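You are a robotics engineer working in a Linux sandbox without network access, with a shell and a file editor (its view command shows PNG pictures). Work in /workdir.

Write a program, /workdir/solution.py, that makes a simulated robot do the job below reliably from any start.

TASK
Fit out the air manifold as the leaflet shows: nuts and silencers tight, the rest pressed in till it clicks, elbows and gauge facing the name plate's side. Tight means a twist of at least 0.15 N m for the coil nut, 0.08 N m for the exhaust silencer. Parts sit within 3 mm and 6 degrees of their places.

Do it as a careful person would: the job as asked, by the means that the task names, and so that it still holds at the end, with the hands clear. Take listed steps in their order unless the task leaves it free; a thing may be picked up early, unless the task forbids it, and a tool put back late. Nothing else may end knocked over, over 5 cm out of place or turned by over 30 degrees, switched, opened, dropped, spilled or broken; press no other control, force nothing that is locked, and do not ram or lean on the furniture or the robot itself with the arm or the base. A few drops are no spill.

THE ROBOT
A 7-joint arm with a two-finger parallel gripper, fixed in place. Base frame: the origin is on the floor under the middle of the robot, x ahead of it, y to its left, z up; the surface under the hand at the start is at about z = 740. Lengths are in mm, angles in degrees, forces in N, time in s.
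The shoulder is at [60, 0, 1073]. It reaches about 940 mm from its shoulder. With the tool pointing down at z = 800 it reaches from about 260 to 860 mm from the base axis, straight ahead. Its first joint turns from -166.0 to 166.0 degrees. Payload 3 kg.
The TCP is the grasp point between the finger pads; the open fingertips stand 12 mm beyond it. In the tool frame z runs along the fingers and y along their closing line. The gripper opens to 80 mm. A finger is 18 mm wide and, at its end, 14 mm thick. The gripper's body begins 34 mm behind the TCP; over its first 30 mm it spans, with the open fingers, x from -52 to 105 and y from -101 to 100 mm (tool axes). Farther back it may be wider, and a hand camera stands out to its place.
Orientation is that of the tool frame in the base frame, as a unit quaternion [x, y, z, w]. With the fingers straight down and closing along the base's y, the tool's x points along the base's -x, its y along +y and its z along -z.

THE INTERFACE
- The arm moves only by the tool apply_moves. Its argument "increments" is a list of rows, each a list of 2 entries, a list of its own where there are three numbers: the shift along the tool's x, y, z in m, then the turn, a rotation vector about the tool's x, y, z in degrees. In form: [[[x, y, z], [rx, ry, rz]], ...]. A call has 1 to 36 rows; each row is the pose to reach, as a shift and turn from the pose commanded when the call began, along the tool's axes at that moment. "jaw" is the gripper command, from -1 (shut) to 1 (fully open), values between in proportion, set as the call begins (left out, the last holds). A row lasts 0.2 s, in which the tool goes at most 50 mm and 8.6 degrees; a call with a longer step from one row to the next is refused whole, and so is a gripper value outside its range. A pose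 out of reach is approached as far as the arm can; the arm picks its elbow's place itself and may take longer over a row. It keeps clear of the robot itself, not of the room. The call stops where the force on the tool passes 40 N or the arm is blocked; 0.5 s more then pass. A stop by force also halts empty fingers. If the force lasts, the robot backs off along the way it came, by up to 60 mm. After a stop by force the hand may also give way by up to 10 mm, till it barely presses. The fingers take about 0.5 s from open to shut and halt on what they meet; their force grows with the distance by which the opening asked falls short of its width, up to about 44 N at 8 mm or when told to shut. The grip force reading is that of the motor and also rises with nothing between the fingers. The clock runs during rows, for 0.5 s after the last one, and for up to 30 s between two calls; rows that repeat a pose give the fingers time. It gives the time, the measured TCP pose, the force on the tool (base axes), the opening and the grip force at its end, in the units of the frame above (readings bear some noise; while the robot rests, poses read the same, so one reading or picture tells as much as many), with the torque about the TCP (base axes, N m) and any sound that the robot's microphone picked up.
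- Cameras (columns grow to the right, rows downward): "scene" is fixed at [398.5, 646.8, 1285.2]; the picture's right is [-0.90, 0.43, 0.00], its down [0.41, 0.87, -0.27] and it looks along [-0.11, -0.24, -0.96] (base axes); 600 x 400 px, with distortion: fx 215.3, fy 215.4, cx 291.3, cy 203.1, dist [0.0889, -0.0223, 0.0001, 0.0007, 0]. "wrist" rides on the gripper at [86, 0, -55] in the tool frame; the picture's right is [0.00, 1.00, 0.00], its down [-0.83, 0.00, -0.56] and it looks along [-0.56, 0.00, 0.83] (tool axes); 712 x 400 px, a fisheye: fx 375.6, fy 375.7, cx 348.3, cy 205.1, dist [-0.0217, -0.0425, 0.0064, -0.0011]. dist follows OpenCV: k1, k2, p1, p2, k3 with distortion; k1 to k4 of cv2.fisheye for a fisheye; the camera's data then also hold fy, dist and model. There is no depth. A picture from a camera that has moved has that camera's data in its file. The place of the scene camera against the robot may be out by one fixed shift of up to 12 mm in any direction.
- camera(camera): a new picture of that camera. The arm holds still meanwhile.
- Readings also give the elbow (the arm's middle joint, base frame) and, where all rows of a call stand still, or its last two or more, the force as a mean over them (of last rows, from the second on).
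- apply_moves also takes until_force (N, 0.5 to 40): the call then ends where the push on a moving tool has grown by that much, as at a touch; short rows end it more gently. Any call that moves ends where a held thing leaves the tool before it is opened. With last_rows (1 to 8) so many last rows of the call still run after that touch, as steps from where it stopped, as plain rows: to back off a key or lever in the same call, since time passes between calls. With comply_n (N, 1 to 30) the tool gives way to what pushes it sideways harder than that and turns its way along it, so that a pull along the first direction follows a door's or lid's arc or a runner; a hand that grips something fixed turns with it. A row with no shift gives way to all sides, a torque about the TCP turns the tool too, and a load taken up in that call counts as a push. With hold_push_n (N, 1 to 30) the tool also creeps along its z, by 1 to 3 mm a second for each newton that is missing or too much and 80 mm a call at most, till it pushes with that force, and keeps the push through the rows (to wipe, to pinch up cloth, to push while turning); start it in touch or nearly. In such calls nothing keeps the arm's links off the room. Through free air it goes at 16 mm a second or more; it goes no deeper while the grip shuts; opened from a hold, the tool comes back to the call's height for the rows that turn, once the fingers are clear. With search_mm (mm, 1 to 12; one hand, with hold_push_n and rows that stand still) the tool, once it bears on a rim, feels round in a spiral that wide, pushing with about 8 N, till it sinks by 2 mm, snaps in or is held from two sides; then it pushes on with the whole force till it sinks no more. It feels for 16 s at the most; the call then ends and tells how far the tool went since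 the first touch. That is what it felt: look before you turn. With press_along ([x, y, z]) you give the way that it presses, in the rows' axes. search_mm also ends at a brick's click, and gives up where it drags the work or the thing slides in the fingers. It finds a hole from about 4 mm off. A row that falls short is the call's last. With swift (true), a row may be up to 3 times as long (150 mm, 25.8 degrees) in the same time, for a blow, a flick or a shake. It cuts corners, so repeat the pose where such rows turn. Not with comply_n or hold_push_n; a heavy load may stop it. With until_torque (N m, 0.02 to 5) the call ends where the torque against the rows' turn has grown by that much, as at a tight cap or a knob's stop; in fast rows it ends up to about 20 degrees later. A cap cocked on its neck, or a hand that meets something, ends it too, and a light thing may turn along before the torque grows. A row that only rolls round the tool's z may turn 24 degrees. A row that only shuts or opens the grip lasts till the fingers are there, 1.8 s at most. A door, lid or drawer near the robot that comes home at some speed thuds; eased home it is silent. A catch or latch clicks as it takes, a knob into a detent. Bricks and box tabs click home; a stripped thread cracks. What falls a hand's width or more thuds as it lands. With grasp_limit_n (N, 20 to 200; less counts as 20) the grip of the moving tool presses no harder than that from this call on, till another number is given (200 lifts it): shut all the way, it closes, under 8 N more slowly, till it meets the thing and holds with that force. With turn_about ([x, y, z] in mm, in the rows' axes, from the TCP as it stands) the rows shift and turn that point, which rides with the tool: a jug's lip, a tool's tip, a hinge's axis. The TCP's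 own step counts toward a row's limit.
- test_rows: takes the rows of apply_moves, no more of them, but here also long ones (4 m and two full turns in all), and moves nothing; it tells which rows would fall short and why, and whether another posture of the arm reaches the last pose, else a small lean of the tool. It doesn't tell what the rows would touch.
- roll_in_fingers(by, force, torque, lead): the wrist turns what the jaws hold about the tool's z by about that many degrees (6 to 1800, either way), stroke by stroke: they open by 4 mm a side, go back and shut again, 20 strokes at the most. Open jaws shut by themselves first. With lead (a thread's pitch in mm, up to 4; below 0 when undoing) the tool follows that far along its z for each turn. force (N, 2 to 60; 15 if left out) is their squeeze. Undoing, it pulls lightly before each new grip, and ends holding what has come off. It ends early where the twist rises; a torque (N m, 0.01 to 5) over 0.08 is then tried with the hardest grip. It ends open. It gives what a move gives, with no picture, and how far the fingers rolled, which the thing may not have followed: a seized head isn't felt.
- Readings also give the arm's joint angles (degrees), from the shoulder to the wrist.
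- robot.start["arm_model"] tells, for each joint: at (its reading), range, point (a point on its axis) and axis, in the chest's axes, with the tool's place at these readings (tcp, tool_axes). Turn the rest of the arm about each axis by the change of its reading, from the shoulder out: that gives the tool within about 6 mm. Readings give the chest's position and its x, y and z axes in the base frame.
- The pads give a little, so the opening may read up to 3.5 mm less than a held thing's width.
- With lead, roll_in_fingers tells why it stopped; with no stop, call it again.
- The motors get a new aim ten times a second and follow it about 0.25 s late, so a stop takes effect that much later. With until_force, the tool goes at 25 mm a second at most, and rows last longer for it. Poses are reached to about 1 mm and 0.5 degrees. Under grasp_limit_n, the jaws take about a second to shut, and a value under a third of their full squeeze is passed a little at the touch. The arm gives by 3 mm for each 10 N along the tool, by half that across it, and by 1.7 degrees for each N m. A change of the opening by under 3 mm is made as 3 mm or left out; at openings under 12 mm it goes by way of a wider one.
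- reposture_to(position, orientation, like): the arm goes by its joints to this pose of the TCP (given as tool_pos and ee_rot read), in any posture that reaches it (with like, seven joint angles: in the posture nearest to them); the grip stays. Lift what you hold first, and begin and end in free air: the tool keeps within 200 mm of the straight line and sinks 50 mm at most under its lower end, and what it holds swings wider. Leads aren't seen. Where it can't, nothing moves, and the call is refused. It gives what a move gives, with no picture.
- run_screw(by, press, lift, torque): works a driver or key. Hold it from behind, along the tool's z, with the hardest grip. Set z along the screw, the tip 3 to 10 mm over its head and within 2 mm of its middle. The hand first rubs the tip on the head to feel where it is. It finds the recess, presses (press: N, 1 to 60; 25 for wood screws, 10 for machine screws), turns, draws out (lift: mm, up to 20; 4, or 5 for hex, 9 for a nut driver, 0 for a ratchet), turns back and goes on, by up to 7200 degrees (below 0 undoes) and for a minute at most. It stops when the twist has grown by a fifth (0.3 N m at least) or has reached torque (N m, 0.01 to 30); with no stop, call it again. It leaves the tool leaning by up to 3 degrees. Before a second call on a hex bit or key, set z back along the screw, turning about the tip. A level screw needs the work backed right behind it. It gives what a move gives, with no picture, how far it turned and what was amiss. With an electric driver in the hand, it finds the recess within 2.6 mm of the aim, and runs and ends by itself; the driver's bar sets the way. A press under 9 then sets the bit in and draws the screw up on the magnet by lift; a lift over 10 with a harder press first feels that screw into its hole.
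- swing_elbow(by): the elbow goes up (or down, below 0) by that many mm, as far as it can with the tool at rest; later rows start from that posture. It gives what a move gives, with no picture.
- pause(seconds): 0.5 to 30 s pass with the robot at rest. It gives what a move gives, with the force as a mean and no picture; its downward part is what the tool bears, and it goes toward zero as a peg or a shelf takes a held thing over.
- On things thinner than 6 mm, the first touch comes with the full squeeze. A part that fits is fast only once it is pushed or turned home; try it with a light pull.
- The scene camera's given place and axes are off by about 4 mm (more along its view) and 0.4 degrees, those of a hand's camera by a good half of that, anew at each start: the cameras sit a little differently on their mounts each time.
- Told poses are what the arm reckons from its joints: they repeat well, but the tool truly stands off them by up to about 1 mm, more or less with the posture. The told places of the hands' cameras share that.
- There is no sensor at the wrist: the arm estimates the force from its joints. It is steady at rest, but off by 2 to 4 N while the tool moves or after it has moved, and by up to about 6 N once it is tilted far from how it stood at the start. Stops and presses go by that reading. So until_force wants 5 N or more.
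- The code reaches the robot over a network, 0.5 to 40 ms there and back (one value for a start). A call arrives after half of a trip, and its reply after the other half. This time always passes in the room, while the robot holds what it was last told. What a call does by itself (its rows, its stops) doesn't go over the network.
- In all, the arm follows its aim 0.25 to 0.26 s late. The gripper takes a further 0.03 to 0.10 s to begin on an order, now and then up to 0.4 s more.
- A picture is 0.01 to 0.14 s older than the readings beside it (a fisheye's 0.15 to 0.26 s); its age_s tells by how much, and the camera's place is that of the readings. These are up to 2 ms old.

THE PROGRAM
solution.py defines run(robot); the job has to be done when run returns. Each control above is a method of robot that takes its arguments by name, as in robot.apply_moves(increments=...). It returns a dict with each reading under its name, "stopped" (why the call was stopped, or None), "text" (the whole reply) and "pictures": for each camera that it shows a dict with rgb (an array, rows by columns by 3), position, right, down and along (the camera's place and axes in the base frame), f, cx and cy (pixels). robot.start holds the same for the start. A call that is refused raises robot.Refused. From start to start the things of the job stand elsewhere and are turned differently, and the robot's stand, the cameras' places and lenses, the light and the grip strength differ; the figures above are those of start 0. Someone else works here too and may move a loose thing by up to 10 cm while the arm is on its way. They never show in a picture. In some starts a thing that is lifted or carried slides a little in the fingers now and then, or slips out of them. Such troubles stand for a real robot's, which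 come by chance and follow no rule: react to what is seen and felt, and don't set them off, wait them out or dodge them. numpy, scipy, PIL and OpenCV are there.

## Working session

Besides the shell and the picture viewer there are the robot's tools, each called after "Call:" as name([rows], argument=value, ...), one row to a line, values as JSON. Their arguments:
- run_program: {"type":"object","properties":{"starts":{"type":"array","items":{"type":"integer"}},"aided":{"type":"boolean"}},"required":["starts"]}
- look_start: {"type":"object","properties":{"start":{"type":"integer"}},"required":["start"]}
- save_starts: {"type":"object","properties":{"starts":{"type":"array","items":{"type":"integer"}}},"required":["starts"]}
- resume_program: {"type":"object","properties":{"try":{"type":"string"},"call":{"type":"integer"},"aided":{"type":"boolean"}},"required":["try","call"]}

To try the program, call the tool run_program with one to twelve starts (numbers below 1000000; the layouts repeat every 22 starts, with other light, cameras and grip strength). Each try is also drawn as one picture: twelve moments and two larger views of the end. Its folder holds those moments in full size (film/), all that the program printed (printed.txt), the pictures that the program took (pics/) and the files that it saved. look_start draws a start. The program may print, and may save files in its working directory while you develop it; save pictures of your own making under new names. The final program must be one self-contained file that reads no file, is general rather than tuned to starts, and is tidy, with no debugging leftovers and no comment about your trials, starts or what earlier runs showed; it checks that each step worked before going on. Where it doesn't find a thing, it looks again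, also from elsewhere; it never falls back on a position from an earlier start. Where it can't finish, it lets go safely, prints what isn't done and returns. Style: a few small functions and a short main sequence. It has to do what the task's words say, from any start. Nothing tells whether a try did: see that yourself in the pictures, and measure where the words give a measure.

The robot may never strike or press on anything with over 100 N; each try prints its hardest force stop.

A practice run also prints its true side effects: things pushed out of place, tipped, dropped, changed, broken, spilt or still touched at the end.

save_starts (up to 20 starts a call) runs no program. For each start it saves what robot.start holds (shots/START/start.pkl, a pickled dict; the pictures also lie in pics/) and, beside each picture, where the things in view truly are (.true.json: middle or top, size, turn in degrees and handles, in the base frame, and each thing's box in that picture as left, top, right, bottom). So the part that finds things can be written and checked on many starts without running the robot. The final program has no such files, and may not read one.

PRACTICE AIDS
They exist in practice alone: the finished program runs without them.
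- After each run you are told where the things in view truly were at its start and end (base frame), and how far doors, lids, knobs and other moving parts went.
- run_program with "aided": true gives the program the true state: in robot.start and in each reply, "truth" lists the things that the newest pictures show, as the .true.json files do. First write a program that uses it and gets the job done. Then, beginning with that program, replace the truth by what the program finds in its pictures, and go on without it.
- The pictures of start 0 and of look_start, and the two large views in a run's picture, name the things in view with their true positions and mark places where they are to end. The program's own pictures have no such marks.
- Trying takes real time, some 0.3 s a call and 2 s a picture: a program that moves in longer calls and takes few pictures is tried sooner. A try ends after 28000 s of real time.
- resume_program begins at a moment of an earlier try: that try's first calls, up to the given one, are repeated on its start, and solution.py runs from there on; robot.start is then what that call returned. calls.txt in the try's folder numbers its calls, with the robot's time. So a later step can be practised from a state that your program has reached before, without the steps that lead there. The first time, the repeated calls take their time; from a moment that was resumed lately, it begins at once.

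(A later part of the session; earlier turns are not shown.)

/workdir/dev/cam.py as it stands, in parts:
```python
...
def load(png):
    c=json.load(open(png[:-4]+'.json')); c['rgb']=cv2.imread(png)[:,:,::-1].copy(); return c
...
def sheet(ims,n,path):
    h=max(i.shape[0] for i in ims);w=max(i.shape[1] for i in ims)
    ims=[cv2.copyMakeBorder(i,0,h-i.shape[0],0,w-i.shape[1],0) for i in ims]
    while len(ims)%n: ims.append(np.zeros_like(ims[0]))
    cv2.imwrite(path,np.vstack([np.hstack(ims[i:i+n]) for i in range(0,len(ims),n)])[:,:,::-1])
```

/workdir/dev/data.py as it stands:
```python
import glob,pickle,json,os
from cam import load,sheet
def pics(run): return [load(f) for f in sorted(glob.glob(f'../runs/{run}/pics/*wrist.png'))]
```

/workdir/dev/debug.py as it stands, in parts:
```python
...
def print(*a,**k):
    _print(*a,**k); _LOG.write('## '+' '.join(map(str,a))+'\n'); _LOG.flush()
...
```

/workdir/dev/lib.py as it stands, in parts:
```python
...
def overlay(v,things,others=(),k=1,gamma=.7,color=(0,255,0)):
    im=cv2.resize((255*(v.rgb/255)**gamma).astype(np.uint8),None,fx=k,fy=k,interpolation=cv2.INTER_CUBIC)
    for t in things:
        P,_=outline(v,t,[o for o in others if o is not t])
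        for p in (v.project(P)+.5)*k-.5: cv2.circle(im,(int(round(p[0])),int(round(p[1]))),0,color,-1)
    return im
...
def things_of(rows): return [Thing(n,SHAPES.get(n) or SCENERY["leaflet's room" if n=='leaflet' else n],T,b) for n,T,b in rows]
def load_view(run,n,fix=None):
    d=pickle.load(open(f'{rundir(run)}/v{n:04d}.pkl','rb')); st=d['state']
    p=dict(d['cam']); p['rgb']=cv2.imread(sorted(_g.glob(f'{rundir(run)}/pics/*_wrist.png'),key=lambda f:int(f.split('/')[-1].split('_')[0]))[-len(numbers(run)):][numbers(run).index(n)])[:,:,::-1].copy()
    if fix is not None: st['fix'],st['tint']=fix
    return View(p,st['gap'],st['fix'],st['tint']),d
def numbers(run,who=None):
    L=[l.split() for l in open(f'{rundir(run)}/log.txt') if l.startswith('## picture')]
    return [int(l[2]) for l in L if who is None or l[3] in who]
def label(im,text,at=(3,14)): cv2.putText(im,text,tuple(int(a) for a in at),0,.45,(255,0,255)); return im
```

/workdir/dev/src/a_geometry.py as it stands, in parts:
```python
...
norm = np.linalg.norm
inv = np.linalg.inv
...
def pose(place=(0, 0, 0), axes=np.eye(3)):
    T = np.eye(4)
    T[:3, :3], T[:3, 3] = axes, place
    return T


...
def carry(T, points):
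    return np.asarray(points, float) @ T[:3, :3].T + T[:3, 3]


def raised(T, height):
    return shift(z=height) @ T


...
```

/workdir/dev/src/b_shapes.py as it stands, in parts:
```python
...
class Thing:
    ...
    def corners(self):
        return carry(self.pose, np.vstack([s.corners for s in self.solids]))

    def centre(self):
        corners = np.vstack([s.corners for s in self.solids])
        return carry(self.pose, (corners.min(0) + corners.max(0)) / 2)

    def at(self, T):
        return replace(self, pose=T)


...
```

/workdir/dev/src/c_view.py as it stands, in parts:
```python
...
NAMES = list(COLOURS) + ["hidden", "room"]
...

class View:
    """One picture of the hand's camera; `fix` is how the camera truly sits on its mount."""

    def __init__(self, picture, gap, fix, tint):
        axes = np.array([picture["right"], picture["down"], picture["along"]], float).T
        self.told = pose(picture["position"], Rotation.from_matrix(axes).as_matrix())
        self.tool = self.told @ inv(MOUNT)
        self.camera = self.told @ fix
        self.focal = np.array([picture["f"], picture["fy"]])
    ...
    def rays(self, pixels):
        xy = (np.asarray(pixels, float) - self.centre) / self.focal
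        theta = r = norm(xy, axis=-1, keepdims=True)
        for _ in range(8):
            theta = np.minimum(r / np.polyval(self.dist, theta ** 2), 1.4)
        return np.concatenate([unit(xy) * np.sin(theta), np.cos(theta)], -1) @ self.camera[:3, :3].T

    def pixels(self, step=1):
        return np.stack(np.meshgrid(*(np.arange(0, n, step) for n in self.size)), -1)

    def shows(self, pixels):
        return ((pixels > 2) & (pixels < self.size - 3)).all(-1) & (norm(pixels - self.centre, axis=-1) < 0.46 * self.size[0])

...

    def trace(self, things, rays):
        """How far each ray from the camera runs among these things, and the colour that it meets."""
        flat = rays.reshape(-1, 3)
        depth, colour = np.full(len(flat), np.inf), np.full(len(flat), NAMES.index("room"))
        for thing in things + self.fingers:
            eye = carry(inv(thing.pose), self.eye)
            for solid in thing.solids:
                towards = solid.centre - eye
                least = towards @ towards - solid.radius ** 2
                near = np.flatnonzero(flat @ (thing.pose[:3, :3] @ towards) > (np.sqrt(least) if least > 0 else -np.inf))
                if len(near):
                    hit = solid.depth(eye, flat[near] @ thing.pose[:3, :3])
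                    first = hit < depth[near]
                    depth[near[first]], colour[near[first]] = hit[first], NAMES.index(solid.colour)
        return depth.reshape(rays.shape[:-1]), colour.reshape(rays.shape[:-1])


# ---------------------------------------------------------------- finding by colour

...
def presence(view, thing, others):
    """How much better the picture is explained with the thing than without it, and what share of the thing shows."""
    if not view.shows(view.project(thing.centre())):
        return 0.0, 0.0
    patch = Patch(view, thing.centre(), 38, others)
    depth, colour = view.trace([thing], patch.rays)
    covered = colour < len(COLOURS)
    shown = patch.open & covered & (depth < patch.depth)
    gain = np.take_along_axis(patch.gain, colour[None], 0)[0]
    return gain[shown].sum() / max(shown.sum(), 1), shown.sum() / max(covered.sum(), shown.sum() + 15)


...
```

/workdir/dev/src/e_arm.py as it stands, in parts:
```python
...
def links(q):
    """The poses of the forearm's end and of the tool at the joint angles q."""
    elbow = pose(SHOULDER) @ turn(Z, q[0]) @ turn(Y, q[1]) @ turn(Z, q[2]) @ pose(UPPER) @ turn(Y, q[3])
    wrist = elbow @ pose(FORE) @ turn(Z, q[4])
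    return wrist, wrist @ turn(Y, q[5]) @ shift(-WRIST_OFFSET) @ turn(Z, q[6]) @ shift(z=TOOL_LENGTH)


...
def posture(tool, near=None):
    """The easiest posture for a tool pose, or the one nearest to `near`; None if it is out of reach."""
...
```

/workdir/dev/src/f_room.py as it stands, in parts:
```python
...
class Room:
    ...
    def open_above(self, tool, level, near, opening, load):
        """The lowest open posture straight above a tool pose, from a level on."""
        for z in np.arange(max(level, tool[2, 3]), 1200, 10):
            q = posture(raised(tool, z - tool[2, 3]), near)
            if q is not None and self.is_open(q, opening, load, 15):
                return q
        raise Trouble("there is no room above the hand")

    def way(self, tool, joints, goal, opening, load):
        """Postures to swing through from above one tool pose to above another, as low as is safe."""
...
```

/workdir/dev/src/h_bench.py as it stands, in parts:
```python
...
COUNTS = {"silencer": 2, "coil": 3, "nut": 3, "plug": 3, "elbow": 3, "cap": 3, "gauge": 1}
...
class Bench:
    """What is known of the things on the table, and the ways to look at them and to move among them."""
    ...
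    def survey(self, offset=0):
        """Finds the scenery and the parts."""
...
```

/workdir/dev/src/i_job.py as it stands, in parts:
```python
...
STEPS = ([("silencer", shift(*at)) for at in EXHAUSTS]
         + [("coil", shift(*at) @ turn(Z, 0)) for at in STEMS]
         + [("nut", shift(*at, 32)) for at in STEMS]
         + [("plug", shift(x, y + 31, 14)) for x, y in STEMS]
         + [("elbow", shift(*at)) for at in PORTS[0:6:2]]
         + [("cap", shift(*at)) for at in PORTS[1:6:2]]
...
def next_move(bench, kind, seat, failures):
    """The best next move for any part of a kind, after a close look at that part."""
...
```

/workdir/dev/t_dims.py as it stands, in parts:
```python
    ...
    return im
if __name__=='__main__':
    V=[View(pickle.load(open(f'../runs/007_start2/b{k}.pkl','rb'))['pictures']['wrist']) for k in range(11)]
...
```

Call:
run_program(starts=[44,45,46,47,48,49,50,51,52,53,54,56])

```text
start 44: the program ran to its end; ended at 134 s after 90 calls; force stops 0; side effects: none; picture: runs/015_start44/film.png
truly, at the start (base frame, mm): manifold block middle [475.0, 332.0, 777.0], turned -42.0 degrees; solenoid coil middle [819.0, -17.0, 756.0], turned -111.0 degrees; solenoid coil middle [484.0, 163.0, 756.0], turned -170.0 degrees; solenoid coil middle [725.0, -45.0, 756.0], turned -166.0 degrees; coil nut middle [740.0, 363.0, 746.0], turned 96.0 degrees; coil plug middle [885.0, 271.0, 753.0], turned 83.0 degrees; elbow fitting middle [290.0, 440.0, 747.0], turned 149.0 degrees; blanking cap middle [340.0, 722.0, 747.0], turned 71.0 degrees; coil nut middle [616.0, 178.0, 746.0], turned -101.0 degrees; coil plug middle [535.0, 17.0, 753.0], turned -17.0 degrees; elbow fitting middle [301.0, 810.0, 747.0], turned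 -144.0 degrees; blanking cap middle [162.0, 485.0, 747.0], turned -19.0 degrees; coil nut middle [744.0, 30.0, 746.0], turned 70.0 degrees; coil plug middle [570.0, 431.0, 753.0], turned 135.0 degrees; elbow fitting middle [218.0, 395.0, 747.0], turned 91.0 degrees; blanking cap middle [126.0, 445.0, 747.0], turned -77.0 degrees
truly, at the end (base frame, mm): manifold block middle [475.0, 332.0, 777.0], turned -42.0 degrees; solenoid coil middle [819.0, -17.0, 756.0], turned -111.0 degrees; solenoid coil middle [484.0, 163.0, 756.0], turned -170.0 degrees; solenoid coil middle [725.0, -45.0, 756.0], turned -166.0 degrees; coil nut middle [740.0, 363.0, 746.0], turned 96.0 degrees; coil plug middle [885.0, 271.0, 753.0], turned 83.0 degrees; elbow fitting middle [290.0, 440.0, 747.0], turned 149.0 degrees; blanking cap middle [340.0, 722.0, 747.0], turned 71.0 degrees; coil nut middle [616.0, 178.0, 746.0], turned -101.0 degrees; coil plug middle [535.0, 17.0, 753.0], turned -17.0 degrees; elbow fitting middle [301.0, 810.0, 747.0], turned -144.0 degrees; blanking cap middle [162.0, 485.0, 747.0], turned -19.0 degrees; coil nut middle [744.0, 30.0, 746.0], turned 70.0 degrees; coil plug middle [570.0, 431.0, 753.0], turned 135.0 degrees; elbow fitting middle [218.0, 395.0, 747.0], turned 91.0 degrees; blanking cap middle [126.0, 445.0, 747.0], turned -77.0 degrees
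survey 84.2 cpu 21 fix [-3.3 -1.5  0.9 -0.2 -0.1 -0.1] parts 18 {}
t 133.7 cpu 27 18 ['plug', 'cap', 'cap']

start 45: the program ran to its end; ended at 119 s after 83 calls; force stops 0; side effects: none; picture: runs/015_start45/film.png
truly, at the start (base frame, mm): manifold block middle [491.0, 532.0, 777.0], turned -67.0 degrees; solenoid coil middle [621.0, 149.0, 756.0], turned 32.0 degrees; solenoid coil middle [401.0, 359.0, 756.0], turned 106.0 degrees; solenoid coil middle [454.0, 269.0, 756.0], turned 174.0 degrees; coil nut middle [582.0, 51.0, 746.0], turned 160.0 degrees; coil plug middle [665.0, 279.0, 753.0], turned -60.0 degrees; elbow fitting middle [289.0, 538.0, 747.0], turned 35.0 degrees; blanking cap middle [366.0, 712.0, 747.0], turned -44.0 degrees; coil nut middle [379.0, 426.0, 746.0], turned 48.0 degrees; coil plug middle [732.0, 115.0, 753.0], turned -116.0 degrees; elbow fitting middle [348.0, 750.0, 747.0], turned -50.0 degrees; blanking cap middle [171.0, 443.0, 747.0], turned -53.0 degrees; coil nut middle [543.0, 187.0, 746.0], turned 99.0 degrees; coil plug middle [605.0, 336.0, 753.0], turned 39.0 degrees; elbow fitting middle [240.0, 468.0, 747.0], turned 105.0 degrees; blanking cap middle [125.0, 637.0, 747.0], turned -85.0 degrees
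truly, at the end (base frame, mm): manifold block middle [491.0, 532.0, 777.0], turned -67.0 degrees; solenoid coil middle [621.0, 149.0, 756.0], turned 32.0 degrees; solenoid coil middle [401.0, 359.0, 756.0], turned 106.0 degrees; solenoid coil middle [454.0, 269.0, 756.0], turned 174.0 degrees; coil nut middle [582.0, 51.0, 746.0], turned 160.0 degrees; coil plug middle [665.0, 279.0, 753.0], turned -60.0 degrees; elbow fitting middle [289.0, 538.0, 747.0], turned 35.0 degrees; blanking cap middle [366.0, 712.0, 747.0], turned -44.0 degrees; coil nut middle [379.0, 426.0, 746.0], turned 48.0 degrees; coil plug middle [732.0, 115.0, 753.0], turned -116.0 degrees; elbow fitting middle [348.0, 750.0, 747.0], turned -50.0 degrees; blanking cap middle [171.0, 443.0, 747.0], turned -53.0 degrees; coil nut middle [543.0, 187.0, 746.0], turned 99.0 degrees; coil plug middle [605.0, 336.0, 753.0], turned 39.0 degrees; elbow fitting middle [240.0, 468.0, 747.0], turned 105.0 degrees; blanking cap middle [125.0, 637.0, 747.0], turned -85.0 degrees
survey 76.9 cpu 20 fix [ 0.3 -1.4  2.6 -0.2 -0.1 -0.1] parts 18 {}
t 119.1 cpu 26 18 ['cap']

start 46: the program ran to its end; ended at 137 s after 98 calls; force stops 0; side effects: none; picture: runs/015_start46/film.png
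truly, at the start (base frame, mm): manifold block middle [565.0, 120.0, 777.0], turned -90.0 degrees; solenoid coil middle [320.0, 65.0, 756.0], turned -126.0 degrees; solenoid coil middle [360.0, -35.0, 756.0], turned -135.0 degrees; solenoid coil middle [420.0, -296.0, 756.0], turned 28.0 degrees; coil nut middle [477.0, 201.0, 746.0], turned 42.0 degrees; coil plug middle [743.0, -154.0, 753.0], turned -57.0 degrees; elbow fitting middle [331.0, 451.0, 747.0], turned -144.0 degrees; blanking cap middle [717.0, 446.0, 747.0], turned 129.0 degrees; coil nut middle [478.0, 141.0, 746.0], turned 112.0 degrees; coil plug middle [400.0, 85.0, 753.0], turned 44.0 degrees; elbow fitting middle [623.0, 316.0, 747.0], turned -129.0 degrees; blanking cap middle [286.0, 261.0, 747.0], turned -65.0 degrees; coil nut middle [663.0, -372.0, 746.0], turned -178.0 degrees; coil plug middle [349.0, -137.0, 753.0], turned -117.0 degrees; elbow fitting middle [690.0, 525.0, 747.0], turned 53.0 degrees; blanking cap middle [406.0, 303.0, 747.0], turned 68.0 degrees
truly, at the end (base frame, mm): manifold block middle [565.0, 120.0, 777.0], turned -90.0 degrees; solenoid coil middle [320.0, 65.0, 756.0], turned -126.0 degrees; solenoid coil middle [360.0, -35.0, 756.0], turned -135.0 degrees; solenoid coil middle [420.0, -296.0, 756.0], turned 28.0 degrees; coil nut middle [477.0, 201.0, 746.0], turned 42.0 degrees; coil plug middle [743.0, -154.0, 753.0], turned -57.0 degrees; elbow fitting middle [331.0, 451.0, 747.0], turned -144.0 degrees; blanking cap middle [717.0, 446.0, 747.0], turned 129.0 degrees; coil nut middle [478.0, 141.0, 746.0], turned 112.0 degrees; coil plug middle [400.0, 85.0, 753.0], turned 44.0 degrees; elbow fitting middle [623.0, 316.0, 747.0], turned -129.0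 degrees; blanking cap middle [286.0, 261.0, 747.0], turned -65.0 degrees; coil nut middle [663.0, -372.0, 746.0], turned -178.0 degrees; coil plug middle [349.0, -137.0, 753.0], turned -117.0 degrees; elbow fitting middle [690.0, 525.0, 747.0], turned 53.0 degrees; blanking cap middle [406.0, 303.0, 747.0], turned 68.0 degrees
survey 92.4 cpu 19 fix [ 0.8 -0.2  0.6 -0.2  0.1 -0. ] parts 18 {}
t 136.7 cpu 25 18 ['cap']

start 47: the program ran to its end; ended at 146 s after 98 calls; force stops 0; side effects: none; picture: runs/015_start47/film.png
truly, at the start (base frame, mm): manifold block middle [413.0, 397.0, 777.0], turned 123.0 degrees; solenoid coil middle [823.0, 310.0, 756.0], turned -72.0 degrees; solenoid coil middle [486.0, 151.0, 756.0], turned 52.0 degrees; solenoid coil middle [780.0, 104.0, 756.0], turned -177.0 degrees; coil nut middle [622.0, 266.0, 746.0], turned 35.0 degrees; coil plug middle [584.0, 473.0, 753.0], turned 145.0 degrees; elbow fitting middle [201.0, 400.0, 747.0], turned 98.0 degrees; blanking cap middle [399.0, 740.0, 747.0], turned -123.0 degrees; coil nut middle [552.0, 235.0, 746.0], turned -103.0 degrees; coil plug middle [852.0, 183.0, 753.0], turned 180.0 degrees; elbow fitting middle [70.0, 559.0, 747.0], turned -1.0 degrees; blanking cap middle [538.0, 522.0, 747.0], turned -177.0 degrees; coil nut middle [640.0, 413.0, 746.0], turned 61.0 degrees; coil plug middle [645.0, 174.0, 753.0], turned 37.0 degrees; elbow fitting middle [388.0, 799.0, 747.0], turned -65.0 degrees; blanking cap middle [144.0, 817.0, 747.0], turned 97.0 degrees
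truly, at the end (base frame, mm): manifold block middle [413.0, 397.0, 777.0], turned 123.0 degrees; solenoid coil middle [823.0, 310.0, 756.0], turned -72.0 degrees; coil plug middle [584.0, 473.0, 753.0], turned 145.0 degrees; blanking cap middle [399.0, 740.0, 747.0], turned -123.0 degrees; coil plug middle [852.0, 183.0, 753.0], turned 180.0 degrees; blanking cap middle [538.0, 522.0, 747.0], turned -177.0 degrees; coil nut middle [640.0, 413.0, 746.0], turned 61.0 degrees; elbow fitting middle [388.0, 799.0, 747.0], turned -65.0 degrees; blanking cap middle [144.0, 817.0, 747.0], turned 97.0 degrees; pressure gauge middle [495.0, 563.0, 750.0], turned -158.0 degrees; exhaust silencer middle [434.0, 530.0, 748.0], turned 84.0 degrees; fittings rack middle [240.0, 629.0, 750.0], turned -45.0 degrees
survey 79.1 cpu 19 fix [ 1.1 -2.2  2.9 -0.1  0.2 -0. ] parts 18 {}
t 146.4 cpu 27 18 ['elbow']

start 48: the program ran to its end; ended at 124 s after 89 calls; force stops 0; side effects: none; picture: runs/015_start48/film.png
truly, at the start (base frame, mm): manifold block middle [95.0, 606.0, 777.0], turned -37.0 degrees; solenoid coil middle [563.0, 197.0, 756.0], turned 135.0 degrees; solenoid coil middle [583.0, 340.0, 756.0], turned -43.0 degrees; solenoid coil middle [446.0, 199.0, 756.0], turned 84.0 degrees; coil nut middle [464.0, 472.0, 746.0], turned -177.0 degrees; coil plug middle [539.0, 108.0, 753.0], turned 143.0 degrees; elbow fitting middle [264.0, 611.0, 747.0], turned -8.0 degrees; blanking cap middle [-2.0, 783.0, 747.0], turned 153.0 degrees; coil nut middle [526.0, 241.0, 746.0], turned -48.0 degrees; coil plug middle [473.0, 319.0, 753.0], turned -160.0 degrees; elbow fitting middle [389.0, 722.0, 747.0], turned 158.0 degrees; blanking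 cap middle [287.0, 833.0, 747.0], turned -99.0 degrees; coil nut middle [497.0, 530.0, 746.0], turned -71.0 degrees; coil plug middle [516.0, 399.0, 753.0], turned -172.0 degrees; elbow fitting middle [344.0, 779.0, 747.0], turned 142.0 degrees; blanking cap middle [375.0, 589.0, 747.0], turned 96.0 degrees
truly, at the end (base frame, mm): manifold block middle [95.0, 606.0, 777.0], turned -37.0 degrees; solenoid coil middle [563.0, 197.0, 756.0], turned 135.0 degrees; solenoid coil middle [583.0, 340.0, 756.0], turned -43.0 degrees; solenoid coil middle [446.0, 199.0, 756.0], turned 84.0 degrees; coil nut middle [464.0, 472.0, 746.0], turned -177.0 degrees; coil plug middle [539.0, 108.0, 753.0], turned 143.0 degrees; elbow fitting middle [264.0, 611.0, 747.0], turned -8.0 degrees; blanking cap middle [-2.0, 783.0, 747.0], turned 153.0 degrees; coil nut middle [526.0, 241.0, 746.0], turned -48.0 degrees; coil plug middle [473.0, 319.0, 753.0], turned -160.0 degrees; elbow fitting middle [389.0, 722.0, 747.0], turned 158.0 degrees; blanking cap middle [287.0, 833.0, 747.0], turned -99.0 degrees; coil nut middle [497.0, 530.0, 746.0], turned -71.0 degrees; coil plug middle [516.0, 399.0, 753.0], turned -172.0 degrees; elbow fitting middle [344.0, 779.0, 747.0], turned 142.0 degrees; blanking cap middle [375.0, 589.0, 747.0], turned 96.0 degrees
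survey 81.6 cpu 18 fix [ 1.3 -0.5  1.  -0.3  0.  -0.1] parts 18 {}
t 124.0 cpu 25 18 []

start 49: the program ran to its end; ended at 117 s after 82 calls; force stops 0; side effects: none; picture: runs/015_start49/film.png
truly, at the start (base frame, mm): manifold block middle [412.0, 484.0, 777.0], turned -134.0 degrees; solenoid coil middle [410.0, 330.0, 756.0], turned -151.0 degrees; solenoid coil middle [427.0, 135.0, 756.0], turned 67.0 degrees; solenoid coil middle [487.0, 391.0, 756.0], turned -157.0 degrees; coil nut middle [336.0, 215.0, 746.0], turned 125.0 degrees; coil plug middle [583.0, 248.0, 753.0], turned -149.0 degrees; elbow fitting middle [377.0, 667.0, 747.0], turned 77.0 degrees; blanking cap middle [342.0, 780.0, 747.0], turned 139.0 degrees; coil nut middle [565.0, 457.0, 746.0], turned -27.0 degrees; coil plug middle [641.0, 412.0, 753.0], turned 83.0 degrees; elbow fitting middle [298.0, 718.0, 747.0], turned -131.0 degrees; blanking cap middle [196.0, 501.0, 747.0], turned -92.0 degrees; coil nut middle [479.0, 185.0, 746.0], turned 44.0 degrees; coil plug middle [534.0, 302.0, 753.0], turned -69.0 degrees; elbow fitting middle [292.0, 529.0, 747.0], turned 16.0 degrees; blanking cap middle [206.0, 331.0, 747.0], turned 77.0 degrees
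truly, at the end (base frame, mm): manifold block middle [412.0, 484.0, 777.0], turned -134.0 degrees; solenoid coil middle [410.0, 330.0, 756.0], turned -151.0 degrees; solenoid coil middle [427.0, 135.0, 756.0], turned 67.0 degrees; solenoid coil middle [487.0, 391.0, 756.0], turned -157.0 degrees; coil nut middle [336.0, 215.0, 746.0], turned 125.0 degrees; coil plug middle [583.0, 248.0, 753.0], turned -149.0 degrees; elbow fitting middle [377.0, 667.0, 747.0], turned 77.0 degrees; blanking cap middle [342.0, 780.0, 747.0], turned 139.0 degrees; coil nut middle [565.0, 457.0, 746.0], turned -27.0 degrees; coil plug middle [641.0, 412.0, 753.0], turned 83.0 degrees; elbow fitting middle [298.0, 718.0, 747.0], turned -131.0 degrees; coil nut middle [479.0, 185.0, 746.0], turned 44.0 degrees; coil plug middle [534.0, 302.0, 753.0], turned -69.0 degrees; elbow fitting middle [292.0, 529.0, 747.0], turned 16.0 degrees; pressure gauge middle [128.0, 551.0, 750.0], turned -27.0 degrees; exhaust silencer middle [124.0, 799.0, 748.0], turned 60.0 degrees
survey 74.5 cpu 19 fix [ 1.6  0.8  2.3 -0.  -0.1 -0.1] parts 18 {}
t 117.0 cpu 23 18 ['elbow']

start 50: the program ran to its end; ended at 136 s after 95 calls; force stops 0; side effects: none; picture: runs/015_start50/film.png
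truly, at the start (base frame, mm): manifold block middle [473.0, 433.0, 777.0], turned -38.0 degrees; solenoid coil middle [385.0, 126.0, 756.0], turned 6.0 degrees; solenoid coil middle [689.0, 309.0, 756.0], turned -112.0 degrees; solenoid coil middle [665.0, 17.0, 756.0], turned 79.0 degrees; coil nut middle [529.0, 90.0, 746.0], turned 177.0 degrees; coil plug middle [494.0, -2.0, 753.0], turned -58.0 degrees; elbow fitting middle [207.0, 470.0, 747.0], turned -99.0 degrees; coil nut middle [822.0, 316.0, 746.0], turned 67.0 degrees; coil plug middle [386.0, 301.0, 753.0], turned 13.0 degrees; blanking cap middle [283.0, 440.0, 747.0], turned -143.0 degrees; coil nut middle [463.0, 291.0, 746.0], turned -102.0 degrees; coil plug middle [675.0, 103.0, 753.0], turned -49.0 degrees; elbow fitting middle [403.0, 350.0, 747.0], turned -132.0 degrees; blanking cap middle [229.0, 251.0, 747.0], turned 21.0 degrees; pressure gauge middle [-13.0, 587.0, 750.0], turned 15.0 degrees; exhaust silencer middle [209.0, 386.0, 748.0], turned 66.0 degrees
truly, at the end (base frame, mm): manifold block middle [473.0, 433.0, 777.0], turned -38.0 degrees; solenoid coil middle [385.0, 126.0, 756.0], turned 6.0 degrees; solenoid coil middle [689.0, 309.0, 756.0], turned -112.0 degrees; solenoid coil middle [665.0, 17.0, 756.0], turned 79.0 degrees; coil nut middle [529.0, 90.0, 746.0], turned 177.0 degrees; coil plug middle [494.0, -2.0, 753.0], turned -58.0 degrees; elbow fitting middle [207.0, 470.0, 747.0], turned -99.0 degrees; blanking cap middle [69.0, 504.0, 747.0], turned -22.0 degrees; coil nut middle [822.0, 316.0, 746.0], turned 67.0 degrees; coil plug middle [386.0, 301.0, 753.0], turned 13.0 degrees; blanking cap middle [283.0, 440.0, 747.0], turned -143.0 degrees; coil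 nut middle [463.0, 291.0, 746.0], turned -102.0 degrees; coil plug middle [675.0, 103.0, 753.0], turned -49.0 degrees; elbow fitting middle [403.0, 350.0, 747.0], turned -132.0 degrees; blanking cap middle [229.0, 251.0, 747.0], turned 21.0 degrees; pressure gauge middle [-13.0, 587.0, 750.0], turned 15.0 degrees
survey 82.9 cpu 19 fix [ 1.3 -0.8 -2.6 -0.3  0.1  0.2] parts 18 {}
t 136.0 cpu 25 19 ['plug', 'cap', 'coil', 'elbow']

start 51: the program ran to its end; ended at 131 s after 92 calls; force stops 0; side effects: none; picture: runs/015_start51/film.png
truly, at the start (base frame, mm): manifold block middle [675.0, -14.0, 777.0], turned 84.0 degrees; solenoid coil middle [440.0, 18.0, 756.0], turned 82.0 degrees; solenoid coil middle [758.0, -218.0, 756.0], turned -4.0 degrees; solenoid coil middle [505.0, -81.0, 756.0], turned 50.0 degrees; coil nut middle [422.0, -230.0, 746.0], turned 136.0 degrees; coil plug middle [499.0, -229.0, 753.0], turned -35.0 degrees; elbow fitting middle [795.0, 281.0, 747.0], turned 106.0 degrees; blanking cap middle [505.0, 184.0, 747.0], turned -147.0 degrees; coil nut middle [811.0, -259.0, 746.0], turned 112.0 degrees; coil plug middle [583.0, -446.0, 753.0], turned 75.0 degrees; elbow fitting middle [699.0, 347.0, 747.0], turned -94.0 degrees; blanking cap middle [406.0, 234.0, 747.0], turned -2.0 degrees; coil nut middle [779.0, -66.0, 746.0], turned -16.0 degrees; coil plug middle [572.0, -327.0, 753.0], turned -18.0 degrees; elbow fitting middle [536.0, 108.0, 747.0], turned 12.0 degrees; blanking cap middle [399.0, 65.0, 747.0], turned -151.0 degrees
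truly, at the end (base frame, mm): manifold block middle [675.0, -14.0, 777.0], turned 84.0 degrees; solenoid coil middle [440.0, 18.0, 756.0], turned 82.0 degrees; solenoid coil middle [758.0, -218.0, 756.0], turned -4.0 degrees; solenoid coil middle [505.0, -81.0, 756.0], turned 50.0 degrees; coil nut middle [422.0, -230.0, 746.0], turned 136.0 degrees; coil plug middle [499.0, -229.0, 753.0], turned -35.0 degrees; elbow fitting middle [795.0, 281.0, 747.0], turned 106.0 degrees; blanking cap middle [505.0, 184.0, 747.0], turned -147.0 degrees; coil nut middle [811.0, -259.0, 746.0], turned 112.0 degrees; coil plug middle [583.0, -446.0, 753.0], turned 75.0 degrees; elbow fitting middle [699.0, 347.0, 747.0], turned -94.0 degrees; blanking cap middle [406.0, 234.0, 747.0], turned -2.0 degrees; coil nut middle [779.0, -66.0, 746.0], turned -16.0 degrees; coil plug middle [572.0, -327.0, 753.0], turned -18.0 degrees; elbow fitting middle [536.0, 108.0, 747.0], turned 12.0 degrees; blanking cap middle [399.0, 65.0, 747.0], turned -151.0 degrees
survey 87.3 cpu 18 fix [ 1.   1.4  0.1 -0.2  0.2  0.1] parts 18 {}
t 130.6 cpu 23 18 ['nut', 'nut']

start 52: the program ran to its end; ended at 157 s after 111 calls; force stops 0; side effects: none; picture: runs/015_start52/film.png
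truly, at the start (base frame, mm): manifold block middle [330.0, 383.0, 777.0], turned 136.0 degrees; solenoid coil middle [798.0, 163.0, 756.0], turned -154.0 degrees; solenoid coil middle [755.0, 403.0, 756.0], turned 36.0 degrees; solenoid coil middle [483.0, 431.0, 756.0], turned 153.0 degrees; coil nut middle [609.0, 427.0, 746.0], turned -19.0 degrees; coil plug middle [612.0, 330.0, 753.0], turned -41.0 degrees; elbow fitting middle [213.0, 750.0, 747.0], turned 84.0 degrees; blanking cap middle [362.0, 624.0, 747.0], turned -28.0 degrees; coil nut middle [544.0, 291.0, 746.0], turned -72.0 degrees; coil plug middle [622.0, 523.0, 753.0], turned 29.0 degrees; elbow fitting middle [47.0, 650.0, 747.0], turned -111.0 degrees; blanking cap middle [394.0, 741.0, 747.0], turned -72.0 degrees; coil nut middle [458.0, 159.0, 746.0], turned -18.0 degrees; coil plug middle [471.0, 513.0, 753.0], turned -27.0 degrees; elbow fitting middle [21.0, 591.0, 747.0], turned -129.0 degrees; blanking cap middle [171.0, 789.0, 747.0], turned -146.0 degrees
truly, at the end (base frame, mm): manifold block middle [330.0, 383.0, 777.0], turned 136.0 degrees; solenoid coil middle [798.0, 163.0, 756.0], turned -154.0 degrees; solenoid coil middle [755.0, 403.0, 756.0], turned 36.0 degrees; solenoid coil middle [483.0, 431.0, 756.0], turned 153.0 degrees; coil nut middle [609.0, 427.0, 746.0], turned -19.0 degrees; coil plug middle [612.0, 330.0, 753.0], turned -41.0 degrees; elbow fitting middle [213.0, 750.0, 747.0], turned 84.0 degrees; blanking cap middle [362.0, 624.0, 747.0], turned -28.0 degrees; coil nut middle [544.0, 291.0, 746.0], turned -72.0 degrees; coil plug middle [622.0, 523.0, 753.0], turned 29.0 degrees; elbow fitting middle [47.0, 650.0, 747.0], turned -111.0 degrees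; blanking cap middle [394.0, 741.0, 747.0], turned -72.0 degrees; coil nut middle [458.0, 159.0, 746.0], turned -18.0 degrees; coil plug middle [471.0, 513.0, 753.0], turned -27.0 degrees; elbow fitting middle [21.0, 591.0, 747.0], turned -129.0 degrees; blanking cap middle [171.0, 789.0, 747.0], turned -146.0 degrees
survey 102.2 cpu 23 fix [-2.9  1.9 -2.7 -0.   0.2  0.2] parts 18 {}
t 156.9 cpu 31 17 ['coil', 'gauge']

start 53: the program ran to its end; ended at 128 s after 89 calls; force stops 0; side effects: none; picture: runs/015_start53/film.png
truly, at the start (base frame, mm): manifold block middle [453.0, 541.0, 777.0], turned -57.0 degrees; solenoid coil middle [493.0, 330.0, 756.0], turned 20.0 degrees; solenoid coil middle [727.0, 349.0, 756.0], turned -89.0 degrees; solenoid coil middle [512.0, 117.0, 756.0], turned -19.0 degrees; coil nut middle [516.0, 258.0, 746.0], turned -54.0 degrees; coil plug middle [412.0, 276.0, 753.0], turned 43.0 degrees; elbow fitting middle [346.0, 461.0, 747.0], turned 81.0 degrees; blanking cap middle [85.0, 488.0, 747.0], turned -101.0 degrees; coil nut middle [418.0, 400.0, 746.0], turned -96.0 degrees; coil plug middle [619.0, 225.0, 753.0], turned 124.0 degrees; elbow fitting middle [-23.0, 799.0, 747.0], turned 33.0 degrees; blanking cap middle [258.0, 543.0, 747.0], turned 109.0 degrees; coil nut middle [622.0, 429.0, 746.0], turned -117.0 degrees; coil plug middle [633.0, 142.0, 753.0], turned 143.0 degrees; elbow fitting middle [29.0, 545.0, 747.0], turned -93.0 degrees; pressure gauge middle [305.0, 375.0, 750.0], turned -92.0 degrees
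truly, at the end (base frame, mm): manifold block middle [453.0, 541.0, 777.0], turned -57.0 degrees; solenoid coil middle [493.0, 330.0, 756.0], turned 20.0 degrees; solenoid coil middle [727.0, 349.0, 756.0], turned -89.0 degrees; solenoid coil middle [512.0, 117.0, 756.0], turned -19.0 degrees; coil nut middle [516.0, 258.0, 746.0], turned -54.0 degrees; coil plug middle [412.0, 276.0, 753.0], turned 43.0 degrees; elbow fitting middle [346.0, 461.0, 747.0], turned 81.0 degrees; blanking cap middle [85.0, 488.0, 747.0], turned -101.0 degrees; coil nut middle [418.0, 400.0, 746.0], turned -96.0 degrees; coil plug middle [619.0, 225.0, 753.0], turned 124.0 degrees; elbow fitting middle [-23.0, 799.0, 747.0], turned 33.0 degrees; blanking cap middle [258.0, 543.0, 747.0], turned 109.0 degrees; coil nut middle [622.0, 429.0, 746.0], turned -117.0 degrees; coil plug middle [633.0, 142.0, 753.0], turned 143.0 degrees; elbow fitting middle [29.0, 545.0, 747.0], turned -93.0 degrees; pressure gauge middle [305.0, 375.0, 750.0], turned -92.0 degrees
survey 80.6 cpu 19 fix [ 0.6 -0.8 -4.  -0.2  0.2 -0.2] parts 18 {}
t 128.0 cpu 24 18 ['plug', 'elbow']

start 54: the program ran to its end; ended at 122 s after 87 calls; force stops 0; side effects: none; picture: runs/015_start54/film.png
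truly, at the start (base frame, mm): manifold block middle [326.0, 353.0, 777.0], turned -50.0 degrees; solenoid coil middle [481.0, 514.0, 756.0], turned -146.0 degrees; solenoid coil middle [618.0, 480.0, 756.0], turned 67.0 degrees; solenoid coil middle [509.0, 238.0, 756.0], turned -18.0 degrees; coil nut middle [519.0, 572.0, 746.0], turned 2.0 degrees; coil plug middle [697.0, 195.0, 753.0], turned 13.0 degrees; elbow fitting middle [402.0, 735.0, 747.0], turned -49.0 degrees; blanking cap middle [192.0, 558.0, 747.0], turned -7.0 degrees; coil nut middle [600.0, 194.0, 746.0], turned -126.0 degrees; coil plug middle [833.0, 243.0, 753.0], turned 91.0 degrees; elbow fitting middle [42.0, 752.0, 747.0], turned -156.0 degrees; blanking cap middle [355.0, 470.0, 747.0], turned -114.0 degrees; coil nut middle [479.0, 381.0, 746.0], turned -166.0 degrees; coil plug middle [826.0, 399.0, 753.0], turned 36.0 degrees; elbow fitting middle [422.0, 599.0, 747.0], turned -6.0 degrees; blanking cap middle [474.0, 666.0, 747.0], turned -128.0 degrees
truly, at the end (base frame, mm): manifold block middle [326.0, 353.0, 777.0], turned -50.0 degrees; solenoid coil middle [481.0, 514.0, 756.0], turned -146.0 degrees; solenoid coil middle [618.0, 480.0, 756.0], turned 67.0 degrees; solenoid coil middle [509.0, 238.0, 756.0], turned -18.0 degrees; coil nut middle [519.0, 572.0, 746.0], turned 2.0 degrees; coil plug middle [697.0, 195.0, 753.0], turned 13.0 degrees; elbow fitting middle [402.0, 735.0, 747.0], turned -49.0 degrees; blanking cap middle [192.0, 558.0, 747.0], turned -7.0 degrees; coil nut middle [600.0, 194.0, 746.0], turned -126.0 degrees; coil plug middle [833.0, 243.0, 753.0], turned 91.0 degrees; elbow fitting middle [42.0, 752.0, 747.0], turned -156.0 degrees;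 blanking cap middle [355.0, 470.0, 747.0], turned -114.0 degrees; coil nut middle [479.0, 381.0, 746.0], turned -166.0 degrees; coil plug middle [826.0, 399.0, 753.0], turned 36.0 degrees; elbow fitting middle [422.0, 599.0, 747.0], turned -6.0 degrees; blanking cap middle [474.0, 666.0, 747.0], turned -128.0 degrees
survey 73.5 cpu 19 fix [-0.5  0.1  2.9 -0.3  0.3 -0. ] parts 18 {}
t 121.5 cpu 25 18 ['elbow', 'silencer']

start 56: the program ran to its end; ended at 155 s after 103 calls; force stops 0; side effects: none; picture: runs/015_start56/film.png
truly, at the start (base frame, mm): manifold block middle [659.0, 99.0, 777.0], turned 98.0 degrees; solenoid coil middle [648.0, -349.0, 756.0], turned 26.0 degrees; solenoid coil middle [512.0, 168.0, 756.0], turned 87.0 degrees; solenoid coil middle [529.0, 96.0, 756.0], turned -11.0 degrees; coil nut middle [797.0, -195.0, 746.0], turned -144.0 degrees; coil plug middle [442.0, 42.0, 753.0], turned -146.0 degrees; elbow fitting middle [426.0, 533.0, 747.0], turned 80.0 degrees; blanking cap middle [534.0, 218.0, 747.0], turned 63.0 degrees; coil nut middle [461.0, -86.0, 746.0], turned 117.0 degrees; coil plug middle [470.0, -16.0, 753.0], turned -86.0 degrees; elbow fitting middle [792.0, 391.0, 747.0], turned 178.0 degrees; blanking cap middle [551.0, 272.0, 747.0], turned -41.0 degrees; coil nut middle [374.0, -248.0, 746.0], turned -57.0 degrees; coil plug middle [574.0, -198.0, 753.0], turned 146.0 degrees; elbow fitting middle [524.0, 460.0, 747.0], turned 48.0 degrees; blanking cap middle [459.0, 279.0, 747.0], turned 61.0 degrees
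truly, at the end (base frame, mm): manifold block middle [659.0, 99.0, 777.0], turned 98.0 degrees; solenoid coil middle [648.0, -349.0, 756.0], turned 26.0 degrees; solenoid coil middle [512.0, 168.0, 756.0], turned 87.0 degrees; solenoid coil middle [529.0, 96.0, 756.0], turned -11.0 degrees; coil plug middle [442.0, 42.0, 753.0], turned -146.0 degrees; elbow fitting middle [426.0, 533.0, 747.0], turned 80.0 degrees; blanking cap middle [534.0, 218.0, 747.0], turned 63.0 degrees; coil nut middle [461.0, -86.0, 746.0], turned 117.0 degrees; coil plug middle [470.0, -16.0, 753.0], turned -86.0 degrees; elbow fitting middle [792.0, 391.0, 747.0], turned 178.0 degrees; blanking cap middle [551.0, 272.0, 747.0], turned -41.0 degrees; coil nut middle [374.0, -248.0, 746.0], turned -57.0 degrees; coil plug middle [574.0, -198.0, 753.0], turned 146.0 degrees; elbow fitting middle [524.0, 460.0, 747.0], turned 48.0 degrees; blanking cap middle [459.0, 279.0, 747.0], turned 61.0 degrees; pressure gauge middle [447.0, 390.0, 750.0], turned 26.0 degrees
survey 88.0 cpu 19 fix [-0.5  1.4  1.8 -0.3 -0.2 -0. ] parts 18 {}
t 154.6 cpu 25 18 []
```

```bash
cd /workdir/dev && cat > t1.py <<'E'
from lib import *
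ims=[]
for s in (50,52):
    run=f'015_start{s}'
    f=pickle.load(open(f'../runs/{run}/final.pkl','rb')); s0=pickle.load(open(f'../runs/{run}/survey.pkl','rb'))
    A=things_of(s0['loose']);B=things_of(f['loose'])
    for p in A:
        if all(norm(p.centre()-q.centre())>8 or p.name!=q.name for q in B): print(s,'lost',p.name,p.centre(),round(p.blur))
    for p in B:
        if all(norm(p.centre()-q.centre())>8 or p.name!=q.name for q in A): print(s,'new',p.name,p.centre(),round(p.blur))
    N=numbers(run); prev=None
    states=[load_view(run,n) for n in N[19:]]
    for (v,d),(v2,d2) in zip(states,states[1:]+[(None,dict(state=f))]):
        a=things_of(d['state']['loose']); b=things_of(d2['state']['loose'])
        if len(a)!=len(b) and len(a)>=17:
            print(s,len(a),len(b))
            ims.append(overlay(v,b,things_of(d['state']['scenery'])+b))
sheet(ims,2,'/tmp/a.png')
E
python t1.py
```

```text
50 lost gauge [-12.9 585.6 750.1] 426
50 new elbow [568.1 286.7 747. ] 438
50 new gauge [-20.2 581.  750.1] 242
50 18 19
52 lost elbow [212.6 749.1 747.1] 233
52 17 16
52 17 18
52 18 17
```

View /tmp/a.png

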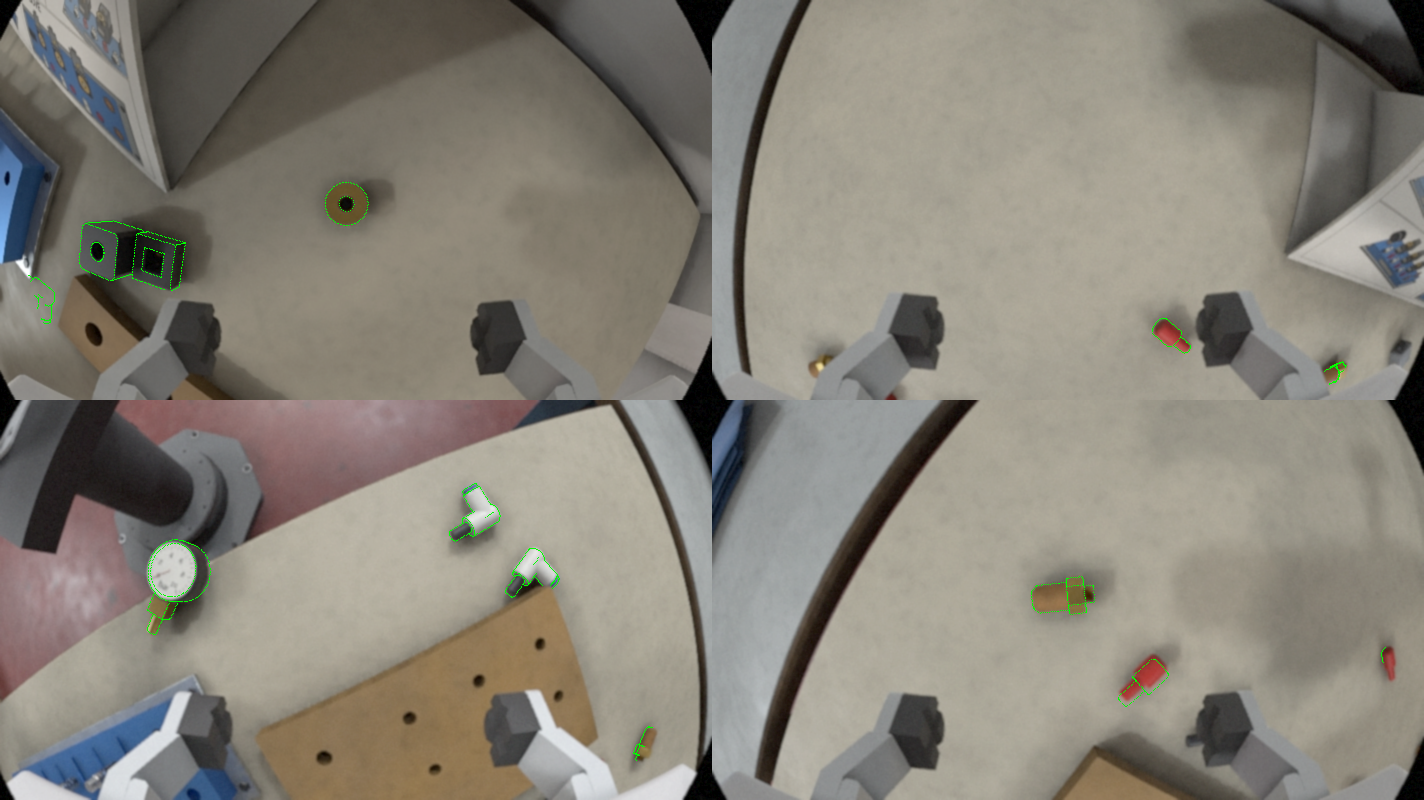

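```bash
cd /workdir/dev && python - <<'E'
p='src/c_view.py'; s=open(p).read()
a=s.index('    def trace(self'); b=s.index('# ---------------------------------------------------------------- finding by colour')
s=s[:a]+'''    def trace(self, things, rays):
        return trace(self.eye, things + self.fingers, rays)


'''+s[b:]
s=s.replace('''class View:''','''def trace(origin, things, rays):
    """How far each ray runs among these things, and the colour that it meets."""
    flat = rays.reshape(-1, 3)
    depth, colour = np.full(len(flat), np.inf), np.full(len(flat), NAMES.index("room"))
    for thing in things:
        eye = carry(inv(thing.pose), origin)
        for solid in thing.solids:
            towards = solid.centre - eye
            least = towards @ towards - solid.radius ** 2
            near = np.flatnonzero(flat @ (thing.pose[:3, :3] @ towards) > (np.sqrt(least) if least > 0 else -np.inf))
            if len(near):
                hit = solid.depth(eye, flat[near] @ thing.pose[:3, :3])
                nearer = hit < depth[near]
                depth[near[nearer]], colour[near[nearer]] = hit[nearer], NAMES.index(solid.colour)
    return depth.reshape(rays.shape[:-1]), colour.reshape(rays.shape[:-1])


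class View:''')
s=s.replace("depth, colour = view.trace([thing], patch.rays)","depth, colour = trace(view.eye, [thing], patch.rays)")
open(p,'w').write(s)
E
cat > t1.py <<'E'
from lib import *
ims=[]
v,d=load_view('015_start52',numbers('015_start52')[20]); V=[v]
P=pics('012_start2')+pics('011_start2')
print(len(P))
import re
def show(v):
    h=np.isfinite(v.trace([],v.rays(v.pixels()))[0]).astype(np.uint8)
    im=v.rgb.copy(); im[(cv2.dilate(h,np.ones((3,3)))-h)>0]=(0,255,0); im[(cv2.dilate(np.uint8(v.shows(v.pixels())),np.ones((3,3)))-v.shows(v.pixels()))>0]=(255,0,0); return im
ims.append(show(v))
ims+= [label(cv2.resize(p['rgb'],(356,200)),str(i)) for i,p in enumerate(P[:0])]
sheet(ims,1,'/tmp/a.png')
E
python t1.py
```

```text
62
```

View /tmp/a.png

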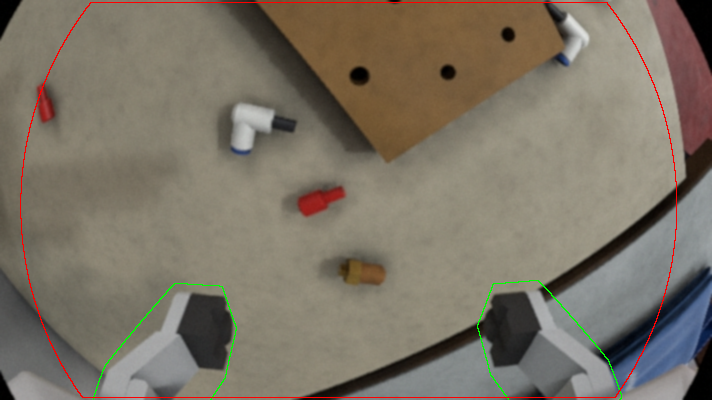

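```bash
cd /workdir/dev && cat > t_plan.py <<'E'
from lib import *
def scene(l):
    run={12:'015_start56'}.get(l, f'015_start{44+l}' if l<11 else f'014_start{22+l}')
    st=pickle.load(open(f'../runs/{run}/'+('survey.pkl' if l in(8,) else 'final.pkl'),'rb'))
    b=Bench(None); b.scenery={t.name:t for t in things_of(st['scenery'])}; L=things_of(st['loose'])
    for k,n in COUNTS.items(): b.loose+=sorted([p for p in L if p.name==k],key=lambda p:p.blur)[:n]
    for p in b.loose: p.blur=min(p.blur,250)
    b.search=lambda *a:None
    return b,st
lean=lambda T:round(np.degrees(np.arcsin(-T[2,0])))
def simulate(l,verbose=False):
    b,st=scene(l); out=[]; t0=time.process_time(); tool,q=st['tool'],st['joints']; worst=0; n=0
    for kind,seat in STEPS:
        seat=b.scenery['block'].pose@seat; txt=kind[:3]+':'
        for k in range(5):
            t1=time.process_time()
            try: m=next_move(b,kind,seat,0)
            except Trouble as e: txt+='FAIL'; break
            worst=max(worst,time.process_time()-t1); n+=1
            S,G=m.source@m.grasp,m.goal@m.grasp
            txt+=f'{m.host.name[0]}({m.cost:.0f})' if m.cost>9 or verbose else m.host.name[0]
            if verbose: print(kind,m.part.centre(),m.host.name,m.goal[:3,3],lean(S),lean(G),m.width,round(m.cost,1))
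            try:
                room=b.room(); A=links(room.open_above(raised(S,35),0,posture(S),m.width+40,None))[1]
                w=room.way(tool,q,A,m.width+40,None); txt+='*'*(len(w)>2)
                b.loose.remove(m.part); load=m.part.at(inv(m.grasp)).corners()
                w=b.room().way(S,posture(S),raised(G,20),m.width,load); txt+='*'*(len(w)>2)
            except Trouble as e:
                txt+='[noway]'
                if m.part in b.loose: b.loose.remove(m.part)
            tool,q=G,posture(G)
            if m.host.name=='block': b.fitted.append(m.part.at(m.goal)); break
            g=m.goal if m.host.name!='table' else raised(m.goal,740-m.part.at(m.goal).corners()[:,2].min())
            b.loose.append(replace(m.part,pose=g,blur=0))
        out.append(txt)
    print(l,' '.join(out),f'moves {n} cpu {time.process_time()-t0:.0f} worst {worst:.0f}',flush=True)
if __name__=='__main__':
    for l in sys.argv[1:]: simulate(int(l),len(sys.argv)==2)
E
timeout 550 python t_plan.py 0
```

```text
silencer [399.  224.4 748.4] table [622.1  72.3 749.1] -5 -5 15 6.5
silencer [633.6  72.3 748.3] rack [305.  517.5 760. ] 30 -63 15 4.4
silencer [305.  517.5 771.5] block [577.7 271.4 774.3] 0 0 15 0.2
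coil [724.6 -44.2 756.2] block [484.9 343.2 774.4] 0 0 28 0.6
coil [819.4 -16.7 756.2] block [437.4 386.1 774.4] 0 0 28 0.8
coil [484.6 164.5 756.1] block [532.3 300.3 774.3] -5 -5 28 1.4
nut [616.1 179.  746.1] block [484.9 343.2 806.4] 0 0 22.6 6.7
nut [740.1 363.4 746.1] block [437.4 386.1 806.4] 0 0 22.6 7.0
nut [744.3  30.4 746.2] block [532.3 300.2 806.3] 0 0 22.6 6.7
plug [533.9  17.8 753.1] plug rack [753.4 216.5 756. ] 30 -60 31 12.7
plug [755.9 216.5 765.2] block [505.7 366.2 788.4] 0 0 26 1.2
plug [886.  271.6 753.1] plug rack [709.5 260.3 756. ] -50 40 31 15.6
plug [711.9 260.9 765.2] block [458.2 409.1 788.4] 0 0 26 1.3
plug [570.9 432.1 753. ] table [654.1 149.8 753.1] 5 5 34 11.3
plug [647.3 143.1 753. ] plug rack [753.4 216.5 756. ] 30 -60 31 11.8
plug [755.9 216.5 765.2] block [553.1 323.2 788.3] 0 0 26 1.3
elbow [290.2 440.6 747. ] rack [262.5 559.9 760. ] 20 -70 30 12.8
elbow [260.5 567.6 765. ] block [398.7 367.2 774.4] 0 0 14 1.1
elbow [218.3 395.  747. ] rack [262.5 559.9 760. ] -50 40 30 13.3
elbow [268.2 554.2 765. ] block [446.2 324.3 774.4] 0 0 14 1.1
elbow [301.  811.3 746.9] table [235.9 418.7 747. ] -45 -45 30 13.6
elbow [235.6 409.2 747. ] rack [227.2 595.2 760. ] 25 -65 30 12.3
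elbow [225.1 602.9 765. ] block [493.6 281.3 774.3] 0 0 14 1.4
cap [340.1 722.4 746.9] rack [262.5 559.9 760. ] 20 -70 14 9.4
cap [262.5 559.9 761. ] block [422.4 345.7 774.4] 0 0 14 8.0
cap [125.7 445.7 747. ] rack [227.2 595.2 760. ] 25 -65 14 9.3
cap [227.2 595.2 761. ] block [469.9 302.8 774.3] 0 0 14 8.0
cap [161.7 485.6 747. ] rack [262.5 559.9 760. ] -50 40 14 8.6
cap [262.5 559.9 761. ] block [517.3 259.9 774.3] 0 0 14 7.1
gauge [102.9 648.3 749.9] rack [191.8 630.5 760. ] 20 -70 40.5 8.8
gauge [191.8 630.5 779.6] block [388.7 411.3 774.4] 0 0 20 0.2
0 sil:t(6)r(4)b(0) sil:FAIL coi:b(1) coi:b(1) coi:b(1) nut:b(7) nut:b(7) nut:b(7) plu:p(13)b(1) plu:p(16)b(1) plu:t(11)p(12)b(1) elb:r(13)b(1) elb:r(13)b(1) elb:t(14)r(12)b(1) cap:r(9)b(8) cap:r(9)b(8) cap:r(9)b(7) gau:r(9)b(0) moves 31 cpu 48 worst 10
```

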